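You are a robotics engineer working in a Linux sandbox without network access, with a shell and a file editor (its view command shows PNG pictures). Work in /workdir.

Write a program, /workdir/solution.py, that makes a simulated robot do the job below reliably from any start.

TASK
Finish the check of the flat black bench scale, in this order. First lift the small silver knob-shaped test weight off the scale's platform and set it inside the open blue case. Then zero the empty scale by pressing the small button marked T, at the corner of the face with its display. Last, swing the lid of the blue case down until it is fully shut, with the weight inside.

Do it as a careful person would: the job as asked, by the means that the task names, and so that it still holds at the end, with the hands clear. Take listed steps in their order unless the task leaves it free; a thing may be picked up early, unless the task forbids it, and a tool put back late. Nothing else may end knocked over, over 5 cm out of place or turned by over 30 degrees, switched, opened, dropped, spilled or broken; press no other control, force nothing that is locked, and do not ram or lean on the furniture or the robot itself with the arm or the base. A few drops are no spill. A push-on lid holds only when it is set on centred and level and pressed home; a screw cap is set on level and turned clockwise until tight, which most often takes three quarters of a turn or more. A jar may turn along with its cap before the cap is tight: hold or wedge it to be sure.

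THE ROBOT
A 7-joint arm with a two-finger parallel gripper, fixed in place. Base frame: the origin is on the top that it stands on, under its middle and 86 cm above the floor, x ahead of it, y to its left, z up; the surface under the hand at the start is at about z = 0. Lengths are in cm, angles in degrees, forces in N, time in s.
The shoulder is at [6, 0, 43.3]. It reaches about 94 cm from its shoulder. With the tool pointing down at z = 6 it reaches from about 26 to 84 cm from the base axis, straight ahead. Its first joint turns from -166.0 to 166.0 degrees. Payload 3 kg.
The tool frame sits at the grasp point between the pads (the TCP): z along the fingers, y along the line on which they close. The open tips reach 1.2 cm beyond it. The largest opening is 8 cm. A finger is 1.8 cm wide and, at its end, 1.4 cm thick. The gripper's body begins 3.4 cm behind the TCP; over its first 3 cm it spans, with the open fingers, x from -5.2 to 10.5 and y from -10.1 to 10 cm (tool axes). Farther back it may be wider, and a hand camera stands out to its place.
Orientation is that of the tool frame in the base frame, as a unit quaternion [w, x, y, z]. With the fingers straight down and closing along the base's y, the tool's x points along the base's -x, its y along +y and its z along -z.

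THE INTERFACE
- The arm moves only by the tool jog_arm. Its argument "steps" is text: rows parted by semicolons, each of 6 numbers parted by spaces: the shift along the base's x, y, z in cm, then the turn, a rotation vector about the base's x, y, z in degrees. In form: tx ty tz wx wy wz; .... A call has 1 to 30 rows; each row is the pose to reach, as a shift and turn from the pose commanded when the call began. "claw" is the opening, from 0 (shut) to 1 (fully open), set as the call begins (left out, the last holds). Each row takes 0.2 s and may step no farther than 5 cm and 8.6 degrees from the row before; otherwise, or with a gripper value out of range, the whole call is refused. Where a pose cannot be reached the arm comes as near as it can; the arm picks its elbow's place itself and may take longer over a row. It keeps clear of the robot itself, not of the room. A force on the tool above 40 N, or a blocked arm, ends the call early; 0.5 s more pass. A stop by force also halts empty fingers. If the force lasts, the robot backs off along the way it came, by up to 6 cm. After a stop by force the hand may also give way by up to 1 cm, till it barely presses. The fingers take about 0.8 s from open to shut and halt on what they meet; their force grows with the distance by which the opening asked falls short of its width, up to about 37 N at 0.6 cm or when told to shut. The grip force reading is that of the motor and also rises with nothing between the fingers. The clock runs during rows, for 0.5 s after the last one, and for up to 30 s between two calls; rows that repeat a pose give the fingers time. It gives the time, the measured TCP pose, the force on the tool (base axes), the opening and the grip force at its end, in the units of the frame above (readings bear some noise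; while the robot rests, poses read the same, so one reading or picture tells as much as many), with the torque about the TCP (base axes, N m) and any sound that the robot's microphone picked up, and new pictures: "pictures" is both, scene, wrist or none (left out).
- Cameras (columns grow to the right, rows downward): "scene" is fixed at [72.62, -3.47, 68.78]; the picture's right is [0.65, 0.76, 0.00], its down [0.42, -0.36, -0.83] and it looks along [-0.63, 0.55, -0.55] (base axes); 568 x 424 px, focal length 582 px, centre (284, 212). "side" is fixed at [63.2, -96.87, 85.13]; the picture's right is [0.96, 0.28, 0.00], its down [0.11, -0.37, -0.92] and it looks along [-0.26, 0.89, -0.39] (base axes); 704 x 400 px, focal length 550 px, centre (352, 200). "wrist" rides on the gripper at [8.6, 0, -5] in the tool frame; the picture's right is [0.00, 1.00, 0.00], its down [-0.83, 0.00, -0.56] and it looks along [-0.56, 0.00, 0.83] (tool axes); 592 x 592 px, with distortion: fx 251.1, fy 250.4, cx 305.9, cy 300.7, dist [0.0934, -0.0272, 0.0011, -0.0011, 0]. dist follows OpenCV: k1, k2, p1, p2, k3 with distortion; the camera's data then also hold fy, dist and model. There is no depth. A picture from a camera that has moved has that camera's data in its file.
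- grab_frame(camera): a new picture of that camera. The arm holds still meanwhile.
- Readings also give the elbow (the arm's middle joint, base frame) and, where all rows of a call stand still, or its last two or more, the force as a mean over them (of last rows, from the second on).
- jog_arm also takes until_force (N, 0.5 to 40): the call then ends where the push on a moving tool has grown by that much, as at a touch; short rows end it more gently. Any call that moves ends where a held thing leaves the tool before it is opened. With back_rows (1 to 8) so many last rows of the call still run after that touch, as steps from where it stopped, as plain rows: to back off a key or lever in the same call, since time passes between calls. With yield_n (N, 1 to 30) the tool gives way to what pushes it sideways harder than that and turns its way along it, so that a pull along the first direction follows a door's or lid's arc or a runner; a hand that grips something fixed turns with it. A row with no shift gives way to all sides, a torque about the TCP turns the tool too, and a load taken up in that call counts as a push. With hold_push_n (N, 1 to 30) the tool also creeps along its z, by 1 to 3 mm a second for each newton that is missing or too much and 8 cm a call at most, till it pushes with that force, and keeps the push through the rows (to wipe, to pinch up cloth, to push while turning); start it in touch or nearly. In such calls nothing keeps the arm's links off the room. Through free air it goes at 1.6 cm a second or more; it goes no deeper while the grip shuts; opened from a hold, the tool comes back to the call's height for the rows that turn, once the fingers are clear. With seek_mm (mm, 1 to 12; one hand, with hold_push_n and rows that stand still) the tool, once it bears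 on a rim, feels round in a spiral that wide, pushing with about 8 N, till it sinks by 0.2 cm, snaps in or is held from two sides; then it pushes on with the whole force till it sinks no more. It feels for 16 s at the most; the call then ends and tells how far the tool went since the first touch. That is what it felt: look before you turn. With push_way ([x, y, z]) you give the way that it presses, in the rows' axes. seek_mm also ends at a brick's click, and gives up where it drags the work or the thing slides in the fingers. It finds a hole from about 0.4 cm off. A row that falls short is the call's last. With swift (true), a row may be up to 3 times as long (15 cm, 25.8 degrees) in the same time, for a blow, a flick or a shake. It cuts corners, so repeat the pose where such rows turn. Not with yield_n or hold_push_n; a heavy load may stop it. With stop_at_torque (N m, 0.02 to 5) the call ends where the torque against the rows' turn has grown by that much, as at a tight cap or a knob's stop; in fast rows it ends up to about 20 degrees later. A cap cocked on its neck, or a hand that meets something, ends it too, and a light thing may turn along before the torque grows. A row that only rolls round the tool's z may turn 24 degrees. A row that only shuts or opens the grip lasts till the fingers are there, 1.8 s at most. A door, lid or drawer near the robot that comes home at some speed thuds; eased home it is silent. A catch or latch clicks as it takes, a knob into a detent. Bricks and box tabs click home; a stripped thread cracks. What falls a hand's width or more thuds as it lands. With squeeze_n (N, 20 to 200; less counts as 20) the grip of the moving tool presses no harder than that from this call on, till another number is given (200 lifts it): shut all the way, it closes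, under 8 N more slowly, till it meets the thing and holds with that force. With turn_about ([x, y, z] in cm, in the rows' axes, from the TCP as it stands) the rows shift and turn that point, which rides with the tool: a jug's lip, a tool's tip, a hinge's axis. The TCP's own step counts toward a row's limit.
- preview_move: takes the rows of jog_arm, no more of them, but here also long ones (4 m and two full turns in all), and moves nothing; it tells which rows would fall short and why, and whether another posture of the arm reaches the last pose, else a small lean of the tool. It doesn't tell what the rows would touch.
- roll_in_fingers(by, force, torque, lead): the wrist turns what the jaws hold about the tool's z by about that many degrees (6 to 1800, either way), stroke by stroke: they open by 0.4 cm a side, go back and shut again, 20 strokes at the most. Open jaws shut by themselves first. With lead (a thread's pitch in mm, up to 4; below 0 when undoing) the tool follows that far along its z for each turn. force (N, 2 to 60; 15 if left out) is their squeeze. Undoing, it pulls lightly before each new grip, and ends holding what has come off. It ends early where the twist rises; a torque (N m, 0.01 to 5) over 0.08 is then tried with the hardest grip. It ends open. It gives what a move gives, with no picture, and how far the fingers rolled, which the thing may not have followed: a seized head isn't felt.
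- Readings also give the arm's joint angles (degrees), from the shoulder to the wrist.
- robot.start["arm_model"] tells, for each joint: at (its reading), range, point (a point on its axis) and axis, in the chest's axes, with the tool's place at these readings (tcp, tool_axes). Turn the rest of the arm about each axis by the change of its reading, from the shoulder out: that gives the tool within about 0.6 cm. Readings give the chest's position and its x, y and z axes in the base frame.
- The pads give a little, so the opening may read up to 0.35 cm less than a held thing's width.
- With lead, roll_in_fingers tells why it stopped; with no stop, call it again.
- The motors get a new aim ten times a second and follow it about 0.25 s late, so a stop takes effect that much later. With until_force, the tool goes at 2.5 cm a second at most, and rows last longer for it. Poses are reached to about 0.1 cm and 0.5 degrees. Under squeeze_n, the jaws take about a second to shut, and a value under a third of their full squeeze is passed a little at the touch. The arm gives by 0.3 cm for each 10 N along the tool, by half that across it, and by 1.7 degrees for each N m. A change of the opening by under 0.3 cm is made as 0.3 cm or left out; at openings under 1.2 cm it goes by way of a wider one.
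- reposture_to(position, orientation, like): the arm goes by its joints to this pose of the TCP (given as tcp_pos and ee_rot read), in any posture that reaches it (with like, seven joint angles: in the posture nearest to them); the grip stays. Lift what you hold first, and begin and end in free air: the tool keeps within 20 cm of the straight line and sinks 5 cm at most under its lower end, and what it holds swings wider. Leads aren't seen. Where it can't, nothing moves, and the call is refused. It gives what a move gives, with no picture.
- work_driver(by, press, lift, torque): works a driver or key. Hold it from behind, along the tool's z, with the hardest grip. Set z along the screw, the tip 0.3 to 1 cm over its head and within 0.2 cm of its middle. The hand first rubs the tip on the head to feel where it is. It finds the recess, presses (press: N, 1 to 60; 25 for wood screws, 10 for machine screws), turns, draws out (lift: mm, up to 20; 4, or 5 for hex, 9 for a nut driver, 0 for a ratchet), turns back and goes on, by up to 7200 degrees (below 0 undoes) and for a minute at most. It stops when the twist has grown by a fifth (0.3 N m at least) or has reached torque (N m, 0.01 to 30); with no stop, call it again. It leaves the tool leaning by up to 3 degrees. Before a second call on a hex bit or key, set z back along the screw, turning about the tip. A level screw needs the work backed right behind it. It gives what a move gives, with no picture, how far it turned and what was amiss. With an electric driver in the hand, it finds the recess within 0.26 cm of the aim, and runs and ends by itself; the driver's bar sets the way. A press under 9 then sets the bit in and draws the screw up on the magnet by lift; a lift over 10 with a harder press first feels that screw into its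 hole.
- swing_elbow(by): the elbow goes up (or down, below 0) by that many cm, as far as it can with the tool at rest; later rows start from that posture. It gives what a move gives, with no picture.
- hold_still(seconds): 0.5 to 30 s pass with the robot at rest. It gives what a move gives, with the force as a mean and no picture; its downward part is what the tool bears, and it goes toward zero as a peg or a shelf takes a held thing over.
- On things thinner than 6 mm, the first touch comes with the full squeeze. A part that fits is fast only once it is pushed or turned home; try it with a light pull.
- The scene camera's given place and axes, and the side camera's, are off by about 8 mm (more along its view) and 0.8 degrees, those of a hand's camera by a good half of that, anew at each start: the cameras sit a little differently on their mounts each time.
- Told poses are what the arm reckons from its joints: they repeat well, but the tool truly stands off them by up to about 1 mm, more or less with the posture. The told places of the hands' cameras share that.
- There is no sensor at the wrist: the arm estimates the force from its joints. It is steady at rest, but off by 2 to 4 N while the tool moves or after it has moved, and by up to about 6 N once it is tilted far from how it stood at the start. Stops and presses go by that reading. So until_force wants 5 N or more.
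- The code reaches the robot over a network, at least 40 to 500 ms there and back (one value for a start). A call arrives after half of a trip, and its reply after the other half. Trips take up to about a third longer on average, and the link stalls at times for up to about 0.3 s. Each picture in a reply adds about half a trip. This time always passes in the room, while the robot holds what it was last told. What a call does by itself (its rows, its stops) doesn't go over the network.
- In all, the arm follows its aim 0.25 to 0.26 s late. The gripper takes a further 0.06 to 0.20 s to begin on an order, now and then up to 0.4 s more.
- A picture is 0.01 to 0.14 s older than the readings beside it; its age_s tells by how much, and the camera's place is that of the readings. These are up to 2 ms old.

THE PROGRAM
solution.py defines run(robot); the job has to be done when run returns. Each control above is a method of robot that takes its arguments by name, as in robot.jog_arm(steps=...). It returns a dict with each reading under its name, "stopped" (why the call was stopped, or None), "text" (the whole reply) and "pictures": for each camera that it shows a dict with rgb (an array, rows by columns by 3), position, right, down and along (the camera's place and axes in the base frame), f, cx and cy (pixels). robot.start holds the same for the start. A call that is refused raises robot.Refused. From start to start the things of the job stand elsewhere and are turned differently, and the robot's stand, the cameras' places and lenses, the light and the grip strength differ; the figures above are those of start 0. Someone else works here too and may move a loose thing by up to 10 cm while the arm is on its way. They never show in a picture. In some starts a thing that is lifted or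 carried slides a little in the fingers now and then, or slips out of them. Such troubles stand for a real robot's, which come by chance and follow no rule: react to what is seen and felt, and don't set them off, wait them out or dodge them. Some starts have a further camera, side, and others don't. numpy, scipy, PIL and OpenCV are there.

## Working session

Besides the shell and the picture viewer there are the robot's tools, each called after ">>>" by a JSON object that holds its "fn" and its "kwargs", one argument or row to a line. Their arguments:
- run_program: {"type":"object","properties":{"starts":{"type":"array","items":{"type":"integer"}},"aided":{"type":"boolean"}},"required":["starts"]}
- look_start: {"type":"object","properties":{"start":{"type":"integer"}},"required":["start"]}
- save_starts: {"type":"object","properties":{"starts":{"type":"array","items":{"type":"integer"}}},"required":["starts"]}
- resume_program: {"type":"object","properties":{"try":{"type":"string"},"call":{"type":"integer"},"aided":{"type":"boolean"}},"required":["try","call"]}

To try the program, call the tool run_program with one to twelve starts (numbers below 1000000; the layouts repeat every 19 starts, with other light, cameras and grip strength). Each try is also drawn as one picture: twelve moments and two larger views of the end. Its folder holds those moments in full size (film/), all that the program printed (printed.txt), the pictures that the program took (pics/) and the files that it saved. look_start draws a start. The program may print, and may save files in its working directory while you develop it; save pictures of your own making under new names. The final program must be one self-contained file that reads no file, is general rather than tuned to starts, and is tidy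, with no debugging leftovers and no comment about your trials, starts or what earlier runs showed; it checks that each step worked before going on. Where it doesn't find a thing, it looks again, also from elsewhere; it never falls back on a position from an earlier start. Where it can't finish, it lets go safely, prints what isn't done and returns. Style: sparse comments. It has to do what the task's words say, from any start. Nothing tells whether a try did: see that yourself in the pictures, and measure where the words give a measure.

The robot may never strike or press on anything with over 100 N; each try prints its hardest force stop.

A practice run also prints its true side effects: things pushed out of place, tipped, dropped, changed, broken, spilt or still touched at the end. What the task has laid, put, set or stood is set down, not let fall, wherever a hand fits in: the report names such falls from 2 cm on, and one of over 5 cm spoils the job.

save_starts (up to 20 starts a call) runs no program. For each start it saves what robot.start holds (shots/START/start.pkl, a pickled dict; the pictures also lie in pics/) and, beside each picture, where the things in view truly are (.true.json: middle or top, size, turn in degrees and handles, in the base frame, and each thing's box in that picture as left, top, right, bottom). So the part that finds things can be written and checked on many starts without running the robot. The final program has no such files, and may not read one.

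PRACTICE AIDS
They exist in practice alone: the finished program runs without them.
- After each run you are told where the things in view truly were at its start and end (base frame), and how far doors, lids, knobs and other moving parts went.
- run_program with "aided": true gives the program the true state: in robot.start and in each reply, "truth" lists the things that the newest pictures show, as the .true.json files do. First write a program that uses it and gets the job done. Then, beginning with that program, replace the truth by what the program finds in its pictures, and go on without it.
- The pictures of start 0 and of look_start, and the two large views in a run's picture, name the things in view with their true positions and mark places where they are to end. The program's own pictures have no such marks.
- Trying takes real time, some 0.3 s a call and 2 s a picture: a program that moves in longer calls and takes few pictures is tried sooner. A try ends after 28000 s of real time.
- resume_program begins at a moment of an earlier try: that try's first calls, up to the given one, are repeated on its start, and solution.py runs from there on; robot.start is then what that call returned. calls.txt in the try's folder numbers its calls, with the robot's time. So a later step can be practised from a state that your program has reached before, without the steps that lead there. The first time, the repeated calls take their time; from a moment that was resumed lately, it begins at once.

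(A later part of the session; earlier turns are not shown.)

```bash
cd /workdir && cat src/a_base.py src/b_arm.py src/c_view.py
```

```text
"""Stow the test weight in the blue case, zero the scale, then shut the case.

Lengths are in cm and angles in degrees. A tool pose is [x, y, z, yaw, roll, pitch]: the
fingers point down, the yaw turns them about the vertical, roll and pitch lean them about
the tool's own x and y.
"""
import contextlib
import copy
import itertools
from collections import namedtuple

import cv2
import numpy as np
from scipy import ndimage, sparse
from scipy.optimize import least_squares, minimize
from scipy.sparse.csgraph import dijkstra
from scipy.spatial.transform import Rotation

UP = np.array([0.0, 0.0, 1.0])
TIP = 1.2

# Shapes in each thing's own frame. A section is (height, half length, half width, corner radius).
SCALE_TOP = 1.8
SCALE_HALF = np.array([8.5, 11.0])
SCALE_SECTIONS = [(0.3, 8.3, 10.7, 2.0), (1.7, 8.5, 10.97, 2.0)]
BUTTON = np.array([5.5, -8.6, 2.1])
WEIGHT_PARTS = [[(0.0, 1.35), (0.3, 1.5), (0.8, 1.5), (1.25, 0.6)], [(1.25, 0.55), (2.7, 0.78)]]
WEIGHT_POSTURES = [(0.0, 0.0)] + [(115.0, yaw) for yaw in np.arange(0.0, 360.0, 20.0)]
CASE_FLOOR, CASE_RIM = 0.4, 4.3
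CASE_SECTIONS = [(0.0, 9.3, 5.8, 1.8), (1.0, 9.9, 6.35, 2.3), (CASE_RIM, 10.45, 6.87, 2.45)]
HINGE = np.array([0.0, 7.1, 4.5])
LID_SECTIONS = [(0.0, 10.45, 6.8, 2.35), (2.0, 10.28, 6.6, 2.1), (2.65, 9.75, 6.1, 2.0), (3.0, 9.25, 5.6, 1.8)]
LID_ROUNDING, LID_OPEN, LID_TIPPED = 1.1, 105.0, 52.0
LID_FRONT = np.array([0.0, -3.5, 7.5])

STEM_GRIP, HEAD_GRIP, OPENING, EMPTY = 2.45, 1.55, 5.0, 0.7
CARRY_CLEARANCE, SQUEEZE = 1.3, 30.0
HOVER, CLEAR_HEIGHT, SURVEY_HEIGHT = 6.5, 24.0, 27.0
HOOK_GAP, SLIDE = 0.55, 2.8
HIT = 25.0

# The foot is the point on the ground under the middle of the weight's head.
Weight = namedtuple("Weight", "score foot tilt yaw")


def debug(*a):
    pass


class Surprise(Exception):
    """The arm met something, fell short or lost its load, or a thing was not seen."""


class Unfinished(Exception):
    """A step could not be done."""


def turn(axis, degrees):
    return Rotation.from_rotvec(np.multiply.outer(np.radians(degrees), axis)).as_matrix()


def wrap(degrees):
    return (degrees + 180.0) % 360.0 - 180.0


def heading(vector):
    return np.degrees(np.arctan2(vector[..., 1], vector[..., 0]))


def to_world(place, points):
    return np.asarray(points) @ turn(UP, place[2]).T + [place[0], place[1], 0.0]


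def to_local(place, points):
    return (np.asarray(points) - [place[0], place[1], 0.0]) @ turn(UP, place[2])


def swing(points, angle):
    """Turns points of the shut lid about the hinge, in the case's frame."""
    return (np.asarray(points) - HINGE) @ turn([-1.0, 0.0, 0.0], angle).T + HINGE


def hull_points(sections):
    arc = np.radians(np.linspace(0, 90, 6))
    return np.array([[sx * (a - r + r * np.cos(t)), sy * (b - r + r * np.sin(t)), z]
                     for z, a, b, r in sections for sx in (1, -1) for sy in (1, -1) for t in arc])


def box_distance(points, half, radius=0.0):
    q = np.abs(points) - np.asarray(half) + radius
    return np.linalg.norm(np.maximum(q, 0), axis=-1) + np.minimum(q.max(axis=-1), 0) - radius


def prism_distance(flat, z, low, high):
    tall = np.maximum(low - z, z - high)
    return np.hypot(np.maximum(flat, 0), np.maximum(tall, 0)) + np.minimum(np.maximum(flat, tall), 0)


def outside_scale(scale, points):
    return box_distance(to_local(scale, points)[..., :2], SCALE_HALF, 2.0)


def outside_rim(case, points):
    return box_distance(to_local(case, points)[..., :2], [10.2, 6.6], 2.0)


def case_distance(case, points):
    """The distance to the case's walls, its lid and the lid's tab."""
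    walls = prism_distance(np.abs(outside_rim(case, points)) - 0.4, points[..., 2], 0.0, CASE_RIM + 0.1)
    local = swing(to_local(case, points), -case[3]) - HINGE * UP
    lid = prism_distance(box_distance(local[..., :2], [9.4, 5.7], 1.2), local[..., 2], -1.0, 1.9) - LID_ROUNDING
    tab = box_distance(local - [0.0, -7.0, 0.65], [3.1, 0.45, 0.5])
    return np.minimum.reduce([walls, np.maximum(lid, -local[..., 2]), tab])


SCALE_HULL = hull_points(SCALE_SECTIONS)
DISPLAY_HULL = hull_points([(SCALE_TOP, 3.07, 1.25, 0.05)]) + [0.0, -8.8, 0.0]
BUTTON_HULL = hull_points([(-0.3, 0.9, 0.9, 0.9), (0.0, 0.9, 0.9, 0.9)]) + BUTTON
CASE_HULL = hull_points(CASE_SECTIONS)
LID_HULL = hull_points(LID_SECTIONS) + [0.0, 0.0, HINGE[2]]


# The arm as spheres (x, y, z, radius), in the frames of links 2 to 6 and of the tool.
LINK_SPHERES = {
    1: [(0, 0, 3, 6), (0, 0, 8, 5.5), (0, -12, 0, 6), (0, -17, 0, 6)],
    2: [(0, 0, -6, 6), (0, 0, -10, 6), (8.25, 6, 0, 5.5), (8.25, 2, 0, 5.5)],
    3: [(0, 0, 2, 5.5), (0, 0, 6, 5.5), (-8.25, 9.5, 0, 6), (-8.25, 6, 0, 5.5)],
    4: [(0, 3, 0, 5.4), (0, 5.6, 0, 5.3), (0, 8.2, 0, 5.1), (0, 0, -22, 6), (0, 5.2, -18, 5),
        (0, 8, -13, 4), (0, 9, -7, 4)],
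    5: [(0, 0, 0.8, 5.2), (8.8, 3.5, 0, 4.8), (8.8, 0, 0, 4.8), (8.8, -3, 0, 4.7), (4.4, 0, 0, 5)],
}
CAMERA_SPHERES = [(8.9, y, -6.0, 1.5) for y in (-0.5, 0.5)] + [(7, 0, -7, 0.8), (5, 0, -7.7, 0.8)]
BODY_SPHERES = (
    [(0, y, -5.4, 2.1) for y in np.linspace(-8, 8, 9)]
    + [(0, y, -8.2, 2.9 - abs(y) / 15) for y in np.linspace(-7.5, 7.5, 7)]
    + [(x, y, z, 1.0) for x in (-1.1, 1.1) for y in (-9.1, 9.1) for z in (-4.4, -9.5)]
    + [(-4.3, y, z, 1.0) for y in (-0.7, 0.7) for z in (-4.5, -6.7)]
    + [(0, 0, -13.5, 4.6), (0, 7.5, -11, 1.8)] + [(x, -7, -12.4, 2.1) for x in (-1.3, 1.3)])
FINGER_SPHERES = [(-0.3, 0.7, 0.55, 0.65), (0.3, 0.7, 0.55, 0.65), (0, 0.75, -0.3, 0.92),
                  (0, 0.95, -1.2, 1.0), (0, 1.3, -2.1, 1.1), (0, 1.5, -3, 1.2)]
FINGERS, HAND_REACH = 2 * len(FINGER_SPHERES), 11.0
# The robot's own plate, and the post on it.
STAND_MIDDLE, STAND_HALF, STAND_TOP = np.array([-2.4, 4.2]), np.array([17.0, 17.3]), 10.0
POST_MIDDLE, POST_RADIUS = np.array([-15.5, 17.0]), 3.5


def hand_spheres(opening, camera=True):
    fingers = [(x, side * (y + opening / 2), z, r) for x, y, z, r in FINGER_SPHERES for side in (1, -1)]
    return np.array(fingers + BODY_SPHERES + (CAMERA_SPHERES if camera else []))


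def tool_axes(poses):
    poses = np.asarray(poses, float)
    lean = np.stack([poses[..., 4], poses[..., 5], 0 * poses[..., 5]], axis=-1)
    lean = Rotation.from_rotvec(lean.reshape(-1, 3), degrees=True).as_matrix()
    axes = turn(UP, poses[..., 3].ravel()) @ np.diag([-1.0, 1.0, -1.0]) @ lean
    return axes.reshape(poses.shape[:-1] + (3, 3))


def pose_of(position, axes, near_yaw):
    lean = Rotation.align_vectors(axes[:, 2], -UP)[0]
    upright = lean.inv().as_matrix() @ axes
    yaw = near_yaw + wrap(heading(-upright[:, 0]) - near_yaw)
    return np.array([*position, yaw, *(lean.as_rotvec(degrees=True) @ upright)[:2]])


def place_spheres(origins, axes, spheres):
    return origins[:, None] + (axes @ spheres[:, :3].T).transpose(0, 2, 1)


def between(poses, shift=1.5, angle=5.0):
    """The poses along straight legs through the given ones, at most so far apart."""
    out = [np.asarray(poses[0], float)]
    for goal in poses[1:]:
        step = goal - out[-1]
        count = int(max(np.linalg.norm(step[:3]) / shift, np.linalg.norm(step[3:]) / angle)) + 1
        out += list(np.linspace(out[-1], goal, count + 1)[1:])
    return np.array(out)


class Arm:
    """Kinematics, for many postures at once."""

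    def __init__(self, start):
        model = start["arm_model"]
        chest, origin = np.array(start["chest axes"]), np.array(start["chest position"])
        self.points = np.array(model["point"]) @ chest + origin
        axes = np.array(model["axis"]) @ chest
        self.axes = a = axes / np.linalg.norm(axes, axis=1, keepdims=True)
        self.at, self.limits = np.array(model["at"]), np.array(model["range"])
        tool = np.array(model["tool_axes"]) @ chest
        self.origins = np.vstack([self.points[:6], np.array(model["tcp"]) @ chest + origin])
        self.bases = []
        for z, y in [(a[0], a[1]), (a[1], -a[2]), (a[2], a[3]), (-a[3], a[4]), (a[4], a[5]),
                     (-a[5], -a[6]), (tool[2] / np.linalg.norm(tool[2]), tool[1])]:
            x = np.cross(y, z) / np.linalg.norm(np.cross(y, z))
            self.bases.append(np.column_stack([x, np.cross(z, x), z]))

    def forward(self, q):
        """Each link's origin and axes (the last is the tool), and the Jacobian."""
        q = np.atleast_2d(q)
        rot, shift = np.tile(np.eye(3), (len(q), 1, 1)), np.zeros((len(q), 3))
        frames, screws = [], []
        for i, (point, axis) in enumerate(zip(self.points, self.axes)):
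            pivot = rot @ point + shift
            screws.append((pivot, rot @ axis))
            rot = rot @ turn(axis, q[:, i] - self.at[i])
            shift = pivot - rot @ point
            frames.append((rot @ self.origins[i] + shift, rot @ self.bases[i]))
        columns = [np.hstack([np.cross(a, frames[6][0] - p) / 40.0, a]) for p, a in screws]
        return frames, np.stack(columns, axis=-1)

    def solve(self, poses, seed=None, rounds=9):
        """Joint angles for the poses, elbow up or near the seed, and their room to the limits."""
        poses = np.atleast_2d(poses)
        q = np.tile([0.0, 10.0, 0.0, 135.0, 0.0, 35.0, 0.0] if seed is None else seed, (len(poses), 1))
        if seed is None:
            q[:, 0] = self.bearing(poses)
            q[:, 6] = q[:, 0] - poses[:, 3]
        target = tool_axes(poses)
        for _ in range(rounds):
            frames, jacobian = self.forward(q)
            twist = Rotation.from_matrix(target @ frames[6][1].transpose(0, 2, 1)).as_rotvec()
            error = np.hstack([(poses[:, :3] - frames[6][0]) / 40.0, twist])
            gram = jacobian @ jacobian.transpose(0, 2, 1) + 1e-4 * np.eye(6)
            step = np.degrees(jacobian.transpose(0, 2, 1) @ np.linalg.solve(gram, error[..., None]))[..., 0]
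            q += step / np.maximum(np.abs(step).max(axis=1, keepdims=True) / 20.0, 1.0)
        room = np.minimum(q - self.limits[:, 0], self.limits[:, 1] - q).min(axis=1)
        return q, np.where(np.linalg.norm(error, axis=1) < 0.02, room, -99.0)

    def bearing(self, points):
        return heading(np.asarray(points)[..., :2] - self.points[0, :2])

    def spheres(self, q, opening, camera=True):
        """Centres and radii, fingers first."""
        frames, _ = self.forward(q)
        parts = [(6, hand_spheres(opening, camera))] + [(i, np.array(s, float)) for i, s in LINK_SPHERES.items()]
        centres = [place_spheres(*frames[i], s) for i, s in parts]
        return np.concatenate(centres, axis=1), np.concatenate([s[:, 3] for _, s in parts])


def sample(image, pixels, outside=np.nan):
    flat = np.nan_to_num(pixels.reshape(-1, 2), nan=-9.0)
    values = ndimage.map_coordinates(image, [flat[:, 1], flat[:, 0]], order=1, cval=outside)
    return values.reshape(pixels.shape[:-1])


class View:
    """One picture. `error` is its camera's mounting error, shared by that camera's pictures."""

    def __init__(self, name, picture, error, centres, radii):
        self.name, self.error = name, error
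        self.told_origin = np.array(picture["position"], float)
        self.told_axes = np.array([picture[key] for key in ("right", "down", "along")], float)
        self.focal = np.array([picture["f"], picture.get("fy", picture["f"])])
        self.centre = np.array([picture["cx"], picture["cy"]]) - 0.5
        self.dist = np.array(picture.get("dist", np.zeros(5)), float)
        self.rgb = rgb = cv2.GaussianBlur(picture["rgb"].astype(np.float32), (0, 0), 0.6)
        self.grey = rgb.mean(axis=2)
        self.tint = cv2.GaussianBlur(rgb[..., 2] - rgb[..., 0], (0, 0), 0.6)
        chroma = (self.tint - 4) / (rgb[..., 2] + rgb[..., 0] + 1)
        cast = np.median(np.append(chroma[chroma < 0.15], 0.0))
        self.blue = (chroma > cast + 0.28) & (rgb[..., 2] > 1.25 * rgb[..., 1])
        self.red = rgb[..., 0] > 1.7 * rgb[..., 1:].max(axis=2) + 5
        self.free = self.uncovered(centres, radii)

    def uncovered(self, centres, radii):
        """Where the robot does not hide the room."""
        rows, columns = self.grey.shape
        rays = self.rays(np.stack(np.meshgrid(np.arange(2, columns, 4), np.arange(2, rows, 4)), axis=-1))
        offsets = centres - self.origin
        along = rays @ offsets.T
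        margin = 0.55 if self.name == "wrist" else 1.8
        hidden = ((along > 0) & ((offsets ** 2).sum(axis=1) - along ** 2 < (radii + margin) ** 2)).any(axis=-1)
        return cv2.resize(1 - hidden.astype(np.float32), (columns, rows), interpolation=cv2.INTER_NEAREST)

    @property
    def origin(self):
        return self.told_origin + self.error[:3] @ self.told_axes

    @property
    def axes(self):
        return cv2.Rodrigues(np.radians(self.error[3:]))[0] @ self.told_axes

    def rays(self, pixels):
        flat = ((pixels - self.centre) / self.focal).reshape(-1, 1, 2)
        flat = cv2.undistortPoints(flat, np.eye(3), self.dist).reshape(np.shape(pixels))
        rays = np.concatenate([flat, np.ones_like(flat[..., :1])], axis=-1) @ self.axes
        return rays / np.linalg.norm(rays, axis=-1, keepdims=True)

    def project(self, points):
        local = (points - self.origin) @ self.axes.T
        x, y = np.moveaxis(local[..., :2] / np.maximum(local[..., 2:], 1e-3), -1, 0)
        k1, k2, p1, p2, k3 = self.dist
        r2 = x * x + y * y
        gain = np.where(r2 < 3.2, 1 + r2 * (k1 + r2 * (k2 + r2 * k3)), np.nan)
        bent = [x * gain + 2 * p1 * x * y + p2 * (r2 + 2 * x * x), y * gain + p1 * (r2 + 2 * y * y) + 2 * p2 * x * y]
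        return np.stack(bent, axis=-1) * self.focal + self.centre

    def read(self, image, points):
        """The image's values at points in the room; NaN where they are not in sight."""
        pixels = self.project(points)
        return np.where(sample(self.free, pixels, 0.0) > 0.99, sample(image, pixels), np.nan)

    def flatten(self, points, towards):
        """Perspective coordinates for a camera at this place that is aimed at `towards`."""
        z = (towards - self.origin) / np.linalg.norm(towards - self.origin)
        x = np.cross(z, self.axes[1]) / np.linalg.norm(np.cross(z, self.axes[1]))
        local = (points - self.origin) @ np.array([x, np.cross(z, x), z]).T
        return (local[..., :2] / np.maximum(local[..., 2:], 0.1)).astype(np.float32)

    def outline(self, hull, spacing=0.7):
        """Points on a convex body's silhouette, and the way it runs at each."""
        ring = hull[cv2.convexHull(self.flatten(hull, hull.mean(axis=0)), returnPoints=False)[:, 0]]
        sides = np.roll(ring, -1, axis=0) - ring
        lengths = np.linalg.norm(sides, axis=1)
        ends = np.cumsum(lengths)
        along = np.arange(spacing / 2, ends[-1], spacing)
        i = np.searchsorted(ends, along)
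        ways = sides[i] / lengths[i, None]
        return ring[i] + ways * (along - ends[i] + lengths[i])[:, None], ways

    def covered(self, hull, points, margin=0.012):
        """Which points overlap a convex body in the picture."""
        middle = hull.mean(axis=0)
        ring = cv2.convexHull(self.flatten(hull, middle))
        return np.array([cv2.pointPolygonTest(ring, (float(x), float(y)), True) > -margin
                         for x, y in self.flatten(points, middle)], bool)

    def edges(self, image, points, ways, reach, least):
        """Seeks the steepest outward fall of the image across an outline.

        Gives the outward normals, the pixels found, which were in sight and which had an edge.
        """
        pixels = self.project(points)
        tangents = self.project(points + 0.05 * ways) - pixels
        tangents /= np.linalg.norm(tangents, axis=1, keepdims=True)
        normals = np.column_stack([tangents[:, 1], -tangents[:, 0]])
        steps = np.arange(-reach - 1.5, reach + 1.6, 0.5)
        lines = pixels[:, None] + normals[:, None] * steps[:, None]
        profile = sum(sample(image, lines + k * tangents[:, None]) for k in (-1, 0, 1)) / 3
        in_sight = np.isfinite(profile).all(axis=1) & (sample(self.free, lines, 0.0) > 0.99).all(axis=1)
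        fall = np.nan_to_num(profile[:, :-4] - profile[:, 4:])
        best = fall[:, 1:-1].argmax(axis=1) + 1
        before, peak, after = (fall[np.arange(len(fall)), best + k] for k in (-1, 0, 1))
        fine = 0.5 * (before - after) / np.minimum(before - 2 * peak + after, -1e-6)
        found = pixels + normals * (steps[best + 2] + 0.5 * np.clip(fine, -1, 1))[:, None]
        return normals, found, in_sight, in_sight & (peak > least) & (peak >= np.maximum(before, after))
```

```bash
cd /workdir && cat src/d_find.py
```

```text
def level_grid(middle, half, step, z):
    xs, ys = (np.arange(m - half, m + half + step / 2, step) for m in middle[:2])
    x, y = np.meshgrid(xs, ys)
    return np.stack([x, y, np.full_like(x, z)], axis=-1)


def case_hulls(case):
    return to_world(case, CASE_HULL), to_world(case, swing(LID_HULL, case[3]))


def smooth_mean(values, kernel):
    """The mean of the known values under a kernel, and the share that was known."""
    layers = np.dstack([np.nan_to_num(values), np.isfinite(values)]).astype(np.float32)
    total, share = cv2.split(cv2.filter2D(layers, -1, kernel.astype(np.float32) / kernel.sum(),
                                          borderType=cv2.BORDER_CONSTANT))
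    return total / np.maximum(share, 0.01), share


def peaks(score, size, count):
    """The indices of the highest local maxima."""
    found = np.argwhere((score == ndimage.maximum_filter(score, size)) & (score > 0))
    return [tuple(at) for at in found[np.argsort(-score[tuple(found.T)])[:count]]]


def search_scale(views):
    """Rough places [x, y, yaw] of dark slabs of the scale's size on a lighter top."""
    step = 0.75
    grid = level_grid([20.0, 0.0], 85.0, step, SCALE_TOP)
    patch = level_grid([0.0, 0.0], 22 * step, step, 0.0)
    levels = [np.log(view.read(np.where(view.blue, np.nan, view.grey) * without(view, [stand_hull()]), grid) + 10)
              for view in views]
    yaws, scores = np.arange(0.0, 180.0, 6.0), []
    for yaw in yaws:
        rim = box_distance(to_local([0.0, 0.0, yaw], patch)[..., :2], SCALE_HALF, 2.0)
        total, weight = 0.0, 0.5
        for level in levels:
            dark, on_face = smooth_mean(level, rim < -0.5)
            light, around = smooth_mean(level, (rim > 0.5) & (rim < 2.8))
            spread = np.sqrt(np.maximum(smooth_mean(level ** 2, rim < -0.5)[0] - dark ** 2, 0))
            total, weight = total + on_face * around * (light - dark - 0.5 * spread), weight + on_face * around
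        scores.append(total / weight)
    best, yaw = np.max(scores, axis=0), yaws[np.argmax(scores, axis=0)]
    return [np.array([*grid[at][:2], yaw[at] - flip]) for at in peaks(best, 9, 3) for flip in (0.0, 180.0)
            if best[at] > max(0.15, 0.6 * best.max())]


def blue_overlap(views, case):
    """How well the case's silhouette covers the blue in the pictures, from 0 to 1."""
    hulls, both, either = case_hulls(case), 0.0, 1.0
    for view in views:
        drawn = np.zeros(view.blue.shape, np.uint8)[::2, ::2].copy()
        for hull in hulls:
            pixels = view.project(hull)
            pixels = pixels[np.isfinite(pixels).all(axis=1)]
            if len(pixels) > 2:
                cv2.fillConvexPoly(drawn, cv2.convexHull(np.int32(pixels * 8)), 1, shift=4)
        drawn, blue = (drawn > 0) & (view.free[::2, ::2] > 0), view.blue[::2, ::2] & (view.free[::2, ::2] > 0)
        area = (np.linalg.norm(view.origin - hulls[0].mean(axis=0)) / view.focal[0]) ** 2 * 4
        both += area * np.count_nonzero(drawn & blue)
        either += area * np.count_nonzero(drawn | blue)
    return both / either


def search_case(views, angle):
    """Rough [x, y, yaw, lid angle] of the blue case."""
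    grid = np.concatenate([level_grid([20.0, 0.0], 85.0, 2.0, z).reshape(-1, 3) for z in (2.0, 6.0, 10.0)])
    votes = np.array([view.read(view.blue.astype(np.float32), grid) for view in views])
    votes = np.nansum(votes > 0.5, axis=0) - np.nansum(votes < 0.5, axis=0)
    if votes.max() < 1:
        return None
    middle = np.median(grid[votes == votes.max()], axis=0)
    body = np.vstack(case_hulls([0.0, 0.0, 0.0, angle])).mean(axis=0)

    def polish(guess, size, rounds):
        simplex = guess + np.vstack([np.zeros(3), np.diag([size, size, 4 * size])])
        result = minimize(lambda p: -blue_overlap(views, [*p, angle]), guess, method="Nelder-Mead",
                          options={"initial_simplex": simplex, "maxfev": rounds})
        return result.fun, result.x

    tries = [polish(np.array([*(middle - turn(UP, yaw) @ body)[:2], yaw]), 3.0, 30) for yaw in range(0, 360, 30)]
    tries = [polish(guess, 1.5, 60) for _, guess in sorted(tries, key=lambda t: t[0])[:3]]
    cost, guess = min(tries, key=lambda t: t[0])
    return np.array([*guess, angle]) if cost < -0.45 else None


def aim(view, case):
    """Pans and tilts a camera till the case lies on the blue in its picture."""
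    def miss(angles):
        view.error[3:5] = angles
        return 0.004 * angles @ angles - blue_overlap([view], case)

    options = {"initial_simplex": np.eye(3, 2, -1), "maxfev": 40}
    view.error[3:5] = minimize(miss, np.zeros(2), method="Nelder-Mead", options=options).x


def scale_outlines(view, scale, case):
    for part, hull, image, spacing in (("slab", SCALE_HULL, -view.grey, 1.0),
                                       ("display", DISPLAY_HULL, view.grey, 0.5)):
        points, ways = view.outline(to_world(scale, hull), spacing)
        keep = points[:, 2] > 1.0
        for other in case_hulls(case) if case is not None else ():
            keep &= ~view.covered(other, points)
        yield part, image, points[keep], ways[keep], 6.0


def case_outlines(view, case):
    base, lid = case_hulls(case)
    for part, hull, other in (("base", base, lid), ("lid", lid, base)):
        points, ways = view.outline(hull, 1.0)
        local = to_local(case, points)
        local = swing(local, -case[3]) if part == "lid" else local
        keep = ~view.covered(other, points) & ~((np.abs(local[:, 0]) < 4) & (local[:, 1] < -5) & (local[:, 2] > 3))
        yield part, view.tint, points[keep], ways[keep], 4.0


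def refine(views, scale, case, calibrate=()):
    """Fits the places, and the errors of the named cameras, to the edges in the pictures.

    Gives scale, case and, for each and for the display, the share of its visible outline that matches.
    """
    errors = {view.name: view.error for view in views if view.name in calibrate}
    spread = [[0.5] * 3 + [0.45] * 3 if name == "wrist" else [0.8, 0.8, 1.5] + [0.8] * 3 for name in errors]
    spread = np.concatenate([[10.0, 10.0, 40.0] * 2 + [2.0] if errors else [0.5, 0.5, 2.0] * 2 + [0.01]] + spread)
    places = np.r_[np.zeros(3) if scale is None else scale, np.zeros(4) if case is None else case]
    x, prior = np.concatenate([places, *errors.values()]), np.r_[places, np.zeros(6 * len(errors))]

    def carry(part, x, points, back=False):
        place, angle = (x[:3], 0.0) if part in ("slab", "display") else (x[3:6], x[6] * (part == "lid"))
        return swing(to_local(place, points), -angle) if back else to_world(place, swing(points, angle))

    def misses(x):
        for i, error in enumerate(errors.values()):
            error[:] = x[7 + 6 * i:13 + 6 * i]
        return [np.nan_to_num(((view.project(carry(part, x, points)) - found) * normals).sum(axis=1))
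                for view, part, points, normals, found, _ in matches]

    for reach in (20, 14, 10) * bool(errors) + (8, 8, 6, 4, 4, 2.5, 2.5):
        matches = []
        for view in views:
            outlines = [] if scale is None else list(scale_outlines(view, x[:3], None if case is None else x[3:7]))
            outlines += [] if case is None else case_outlines(view, x[3:7])
            for part, image, points, ways, least in outlines:
                if len(points) and (part != "display" or reach <= 8):
                    slack = max(1.0, 0.14 * view.focal[0] / np.linalg.norm(points - view.origin, axis=1).mean())
                    normals, found, in_sight, good = view.edges(image, points, ways, reach * slack, least)
                    matches.append((view, part, carry(part, x, points[good], True), normals[good] / slack,
                                    found[good], in_sight.sum()))
        x = least_squares(lambda x: np.concatenate(misses(x) + [(x - prior) / spread]), x,
                          loss="cauchy", f_scale=reach / 3, x_scale=spread, max_nfev=8).x
    tally = [(match[1], np.count_nonzero(np.abs(miss) < 1.5), match[-1]) for miss, match in zip(misses(x), matches)]
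    fit = {}
    for thing, parts in (("scale", ("slab", "display")), ("display", ("display",)), ("case", ("base", "lid"))):
        near, seen = np.sum([(0, 8)] + [counts for part, *counts in tally if part in parts], axis=0)
        fit[thing] = near / seen
    return None if scale is None else x[:3], None if case is None else x[3:7], fit


def seek_both(views, errors):
    """Seeks scale and case afresh and fits the cameras' errors. Gives the same as refine."""
    def fitted(scale):
        for name, error in errors.items():
            error[:] = aimed[name]
        return refine(views, scale, case, calibrate=errors)

    for error in errors.values():
        error[:] = 0.0
    case = search_case(views[-5:], LID_OPEN)
    for view in views:
        if case is not None and view.name != "wrist":
            aim(view, case)
    aimed = copy.deepcopy(errors)
    return fitted(max(search_scale(views[-5:]) or [None], key=lambda scale: sum(fitted(scale)[2].values())))


def follow_scale(views, scale, case):
    """The scale's place in new pictures, or None."""
    def rated(guess):
        place, _, fit = refine(views, guess, case)
        return fit["scale"], place

    options = [rated(scale)]
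    if options[0][0] < 0.7:
        options += [rated(guess) for guess in search_scale(views) if abs(wrap(guess[2] - scale[2])) < 90]
    score, place = max(options, key=lambda option: option[0])
    debug('scale', place, [round(float(o[0]), 2) for o in options])
    return place if score > 0.6 else None


def follow_case(views, case, open_angle):
    """The case's place in new pictures, with its lid open or down, or None."""
    def rated(guess):
        _, place, fit = refine(views, None, guess)
        return fit["case"] * blue_overlap(views, place), np.r_[place[:3], guess[3]]

    options = [rated(np.r_[case[:3], angle]) for angle in (open_angle, 0.0)]
    if max(score for score, _ in options) < 0.55:
        for angle in (open_angle, 0.0):
            guess = search_case(views, angle)
            if guess is not None:
                guess[2] = guess[2] if angle else case[2] + wrap(2 * (guess[2] - case[2])) / 2
                options.append(rated(guess))
    score, place = max(options, key=lambda option: option[0] * (1.0 if option[1][3] == case[3] else 0.7))
    debug('case', place, [round(float(o[0]), 2) for o in options])
    return place if score > 0.4 else None


def without(view, hulls, margin=4):
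    """A picture that is 1 outside the bodies' silhouettes and NaN on them."""
    drawn = np.zeros(view.grey.shape, np.uint8)
    for hull in hulls:
        points, _ = view.outline(hull)
        pixels = view.project(points)
        pixels = pixels[np.isfinite(pixels).all(axis=1)]
        if len(pixels) > 2:
            cv2.fillConvexPoly(drawn, cv2.convexHull(np.int32(pixels)), 1)
    return np.where(ndimage.maximum_filter(drawn, 2 * margin + 1), np.nan, 1.0)


def stand_hull():
    return hull_points([(z, *STAND_HALF, 0.5) for z in (5.0, STAND_TOP)]) + [*STAND_MIDDLE, 0.0]


def find_bench(views, things):
    """The bench's edges round the things, as (outward normal, offset, whether a wall may stand there)."""
    step, reach = 0.5, 60.0
    middles = np.array([hull.mean(axis=0) * [1, 1, 0] for hull in things])
    middle = (middles.min(axis=0) + middles.max(axis=0)) / 2
    grid = level_grid(middle, reach, step, -0.3)
    slopes = []
    for view in views:
        level = np.log(view.read(view.grey * without(view, [*things, stand_hull()]), grid) + 10)
        gy, gx = np.gradient(level, step)
        seen = np.isfinite(gx + gy)
        slopes.append(np.column_stack([grid[seen][:, :2] - middle[:2], gx[seen], gy[seen]]))
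    x, y, gx, gy = np.vstack(slopes).T
    count = int(2 * reach / step)

    def side(angle):
        c, s = np.cos(np.radians(angle)), np.sin(np.radians(angle))
        out = x * c + y * s
        near = (np.abs(y * c - x * s) < 32) & (out > max(((middles - middle) @ [c, s, 0]).max() - 4.0, 4.0))
        fall = -(gx[near] * c + gy[near] * s) - np.abs(gy[near] * c - gx[near] * s)
        bins = np.minimum((out[near] / step + 0.5).astype(int), count)
        score = np.bincount(bins, np.clip(fall, 0, 0.1), count + 1) / (np.bincount(bins, None, count + 1) + 60)
        score = ndimage.gaussian_filter1d(score, 0.8)
        score -= ndimage.median_filter(score, 21)
        first = np.flatnonzero((score >= 0.6 * score.max()) & (score == ndimage.maximum_filter1d(score, 5)))[0]
        return score.max(), first * step

    def best_of(angles):
        return max(angles, key=lambda a: sum(side(a + k)[0] for k in (0, 90, 180, 270)))

    angle = best_of(best_of(np.arange(0.0, 90.0, 2.0)) + np.arange(-1.5, 1.6, 0.5))
    edges = []
    for k in (0, 90, 180, 270):
        normal = turn(UP, angle + k)[:, 0]
        if normal @ middle > -0.7 * np.linalg.norm(middle):
            strength, offset = side(angle + k)
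            offset = offset + middle @ normal if strength > 0.008 else (np.vstack(things) @ normal).max() + 5.0
            edges.append((normal, offset, all(view.origin @ normal < offset + 15 for view in views)))
    return edges


def weight_hulls(tilt, yaw):
    """The head and stem of the weight at rest on z = 0, with the head's middle over the origin."""
    ring = turn(UP, np.arange(0.0, 360.0, 15.0))[..., 0]
    axes = turn(UP, yaw) @ turn([0.0, 1.0, 0.0], tilt)
    hulls = [np.vstack([radius * ring + (z - 0.5) * UP for z, radius in part]) @ axes.T for part in WEIGHT_PARTS]
    return [hull - min(h[:, 2].min() for h in hulls) * UP for hull in hulls]


def edge_field(view, scale, grid, step):
    """The brightness on a grid, without the scale's markings, and its edges as strength times e^(2i angle)."""
    plain = view.rgb[..., 0] * without(view, [to_world(scale, DISPLAY_HULL), to_world(scale, BUTTON_HULL)], 1)
    level = ndimage.gaussian_filter(np.log(view.read(plain, grid) + 15), 0.8, truncate=2.0)
    down, right = np.gradient(level, step)
    return level, (right + 1j * down) ** 2 * (1.0 / (right ** 2 + down ** 2 + 0.25 ** 2))


def colourless(view, grid, step):
    """1 on the grid, but 0 where all is blue or much red lies around."""
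    radius = np.linalg.norm(level_grid([0.0, 0.0], 2.8, step, 0.0), axis=-1)
    blue, red = (smooth_mean(view.read(mask.astype(np.float32), grid), radius < size)[0]
                 for mask, size in ((view.blue, 1.2), (view.red, 2.8)))
    return np.minimum(3.0 * (1.0 - blue), 1.0) * (red < 0.3)


def ground(scale, case, points):
    """The height of whatever the weight would rest on at these points."""
    return np.maximum(SCALE_TOP * (outside_scale(scale, points) < 0.9), CASE_FLOOR * (outside_rim(case, points) < 0.0))


def weight_outline(view, foot, posture, level):
    """The weight's silhouette cast on a level plane: complex offsets from the foot, and e^(2i angle) of the normals."""
    head, stem = (hull + foot for hull in weight_hulls(*posture))
    ends = []
    for hull, other in ((head, stem), (stem, head)):
        points, ways = view.outline(hull, 0.25)
        keep = ~view.covered(other, points, -0.001) | ((hull is stem) & (points[:, 2] > foot[2] + 2.4))
        ends.append(np.array([points, points + 0.05 * ways])[:, keep] - view.origin)
    ends = np.concatenate(ends, axis=1)
    spots, ahead = (ends * (level - view.origin[2]) / ends[..., 2:] + view.origin - foot) @ [1.0, 1j, 0.0]
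    return spots, -np.exp(2j * np.angle(ahead - spots))


def fit_weight(views, scale, case, near, postures=WEIGHT_POSTURES):
    """The best match of the weight close to a point on the ground."""
    step, half, shifts = 0.1, 70, np.arange(-15, 16)
    grid, inner = level_grid(near, half * step, step, near[2] + 1.0), np.ix_(half + shifts, half + shifts)
    radius = np.linalg.norm(level_grid([0.0, 0.0], 2.8, step, 0.0), axis=-1)
    scores, count = np.zeros((len(postures), len(shifts), len(shifts))), 0.6
    for view in views:
        ray = view.origin - grid[half, half]
        length = np.linalg.norm(ray)
        sight = grid[half, half] + np.outer(np.arange(2.0, min(30.0, length), 0.3), ray / length)
        hidden = np.isnan(view.read(view.grey, grid[half, half])) or case_distance(case, sight).min() < 0
        if hidden or ray[2] < 0.45 * length:
            continue
        level, field = edge_field(view, scale, grid, step)
        disc, on_disc = smooth_mean(level, radius < 1.4)
        ring, on_ring = smooth_mean(level, abs(radius - 2.4) < 0.4)
        shine = 0.25 * (np.clip(disc - ring, 0.0, 1.0) * on_disc * (on_ring > 0.3))[inner]
        trust, field = min(1.0, view.focal[0] / length / 8.0), np.nan_to_num(field)
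        silver = colourless(view, grid, step)[inner]
        count += trust
        for score, posture in zip(scores, postures):
            spots, normals = weight_outline(view, near, posture, near[2] + 1.0)
            rows, columns = (np.clip(np.add.outer(np.rint(part / step).astype(int) + half, shifts), 0, 2 * half)
                             for part in (spots.imag, spots.real))
            match = (field[rows[:, :, None], columns[:, None]] * normals.conj()[:, None, None]).real.mean(axis=0)
            score += trust * silver * (match + shine)
    scores *= np.isclose(ground(scale, case, grid[inner]), near[2])
    odds = np.array([0.94 if tilt else 1.0 for tilt, _ in postures])[:, None, None]
    i, row, column = np.unravel_index((odds * scores).argmax(), scores.shape)
    return Weight(scores[i, row, column] / count, grid[inner][row, column] - UP, *postures[i])


def weight_spots(views, scale, case, near, reach):
    """Points on the ground, within reach of the given one, where something small and round shows."""
    step = 0.2
    grid = level_grid(near, reach + 2.0, step, 0.0)
    grid[..., 2] = ground(scale, case, grid)
    disc = np.linalg.norm(level_grid([0.0, 0.0], 1.8, step, 0.0), axis=-1) < 1.85
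    roundness, count = 0.0, 0.5
    for view in views:
        field = edge_field(view, scale, grid + UP, step)[1]
        strength, seen = smooth_mean(np.abs(field), disc)
        straight = np.hypot(smooth_mean(field.real, disc)[0], smooth_mean(field.imag, disc)[0])
        roundness, count = roundness + seen * (strength - straight) * colourless(view, grid + UP, step), count + seen
    allowed = np.linalg.norm(grid[..., :2] - near[:2], axis=-1) < reach
    return [np.array([*grid[row, column, :2], z]) for row, column in peaks(roundness / count * allowed, 11, 8)
            for z in np.unique(grid[max(row - 5, 0):row + 6, max(column - 5, 0):column + 6, 2])]


def find_weight(views, scale, case, near, reaches):
    """The weight, standing or lying, sought ever farther round a point; or None."""
    fits = [Weight(0.25, None, 0.0, 0.0)]
    for reach in reaches:
        fits += [fit_weight(views, scale, case, spot) for spot in weight_spots(views, scale, case, near, reach)]
        best = max(fits, key=lambda fit: fit.score)
        if best.score > 0.4:
            break
    debug('weight', *[(round(float(f[0]), 2), f[1].round(1).tolist(), f[2], float(f[3])) for g in [sorted(fits[1:], key=lambda f: -f[0])] for f in g[:1] + [f for f in g if np.linalg.norm(f[1] - g[0][1]) > 3][:2]])
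    return None if best.foot is None else best
```

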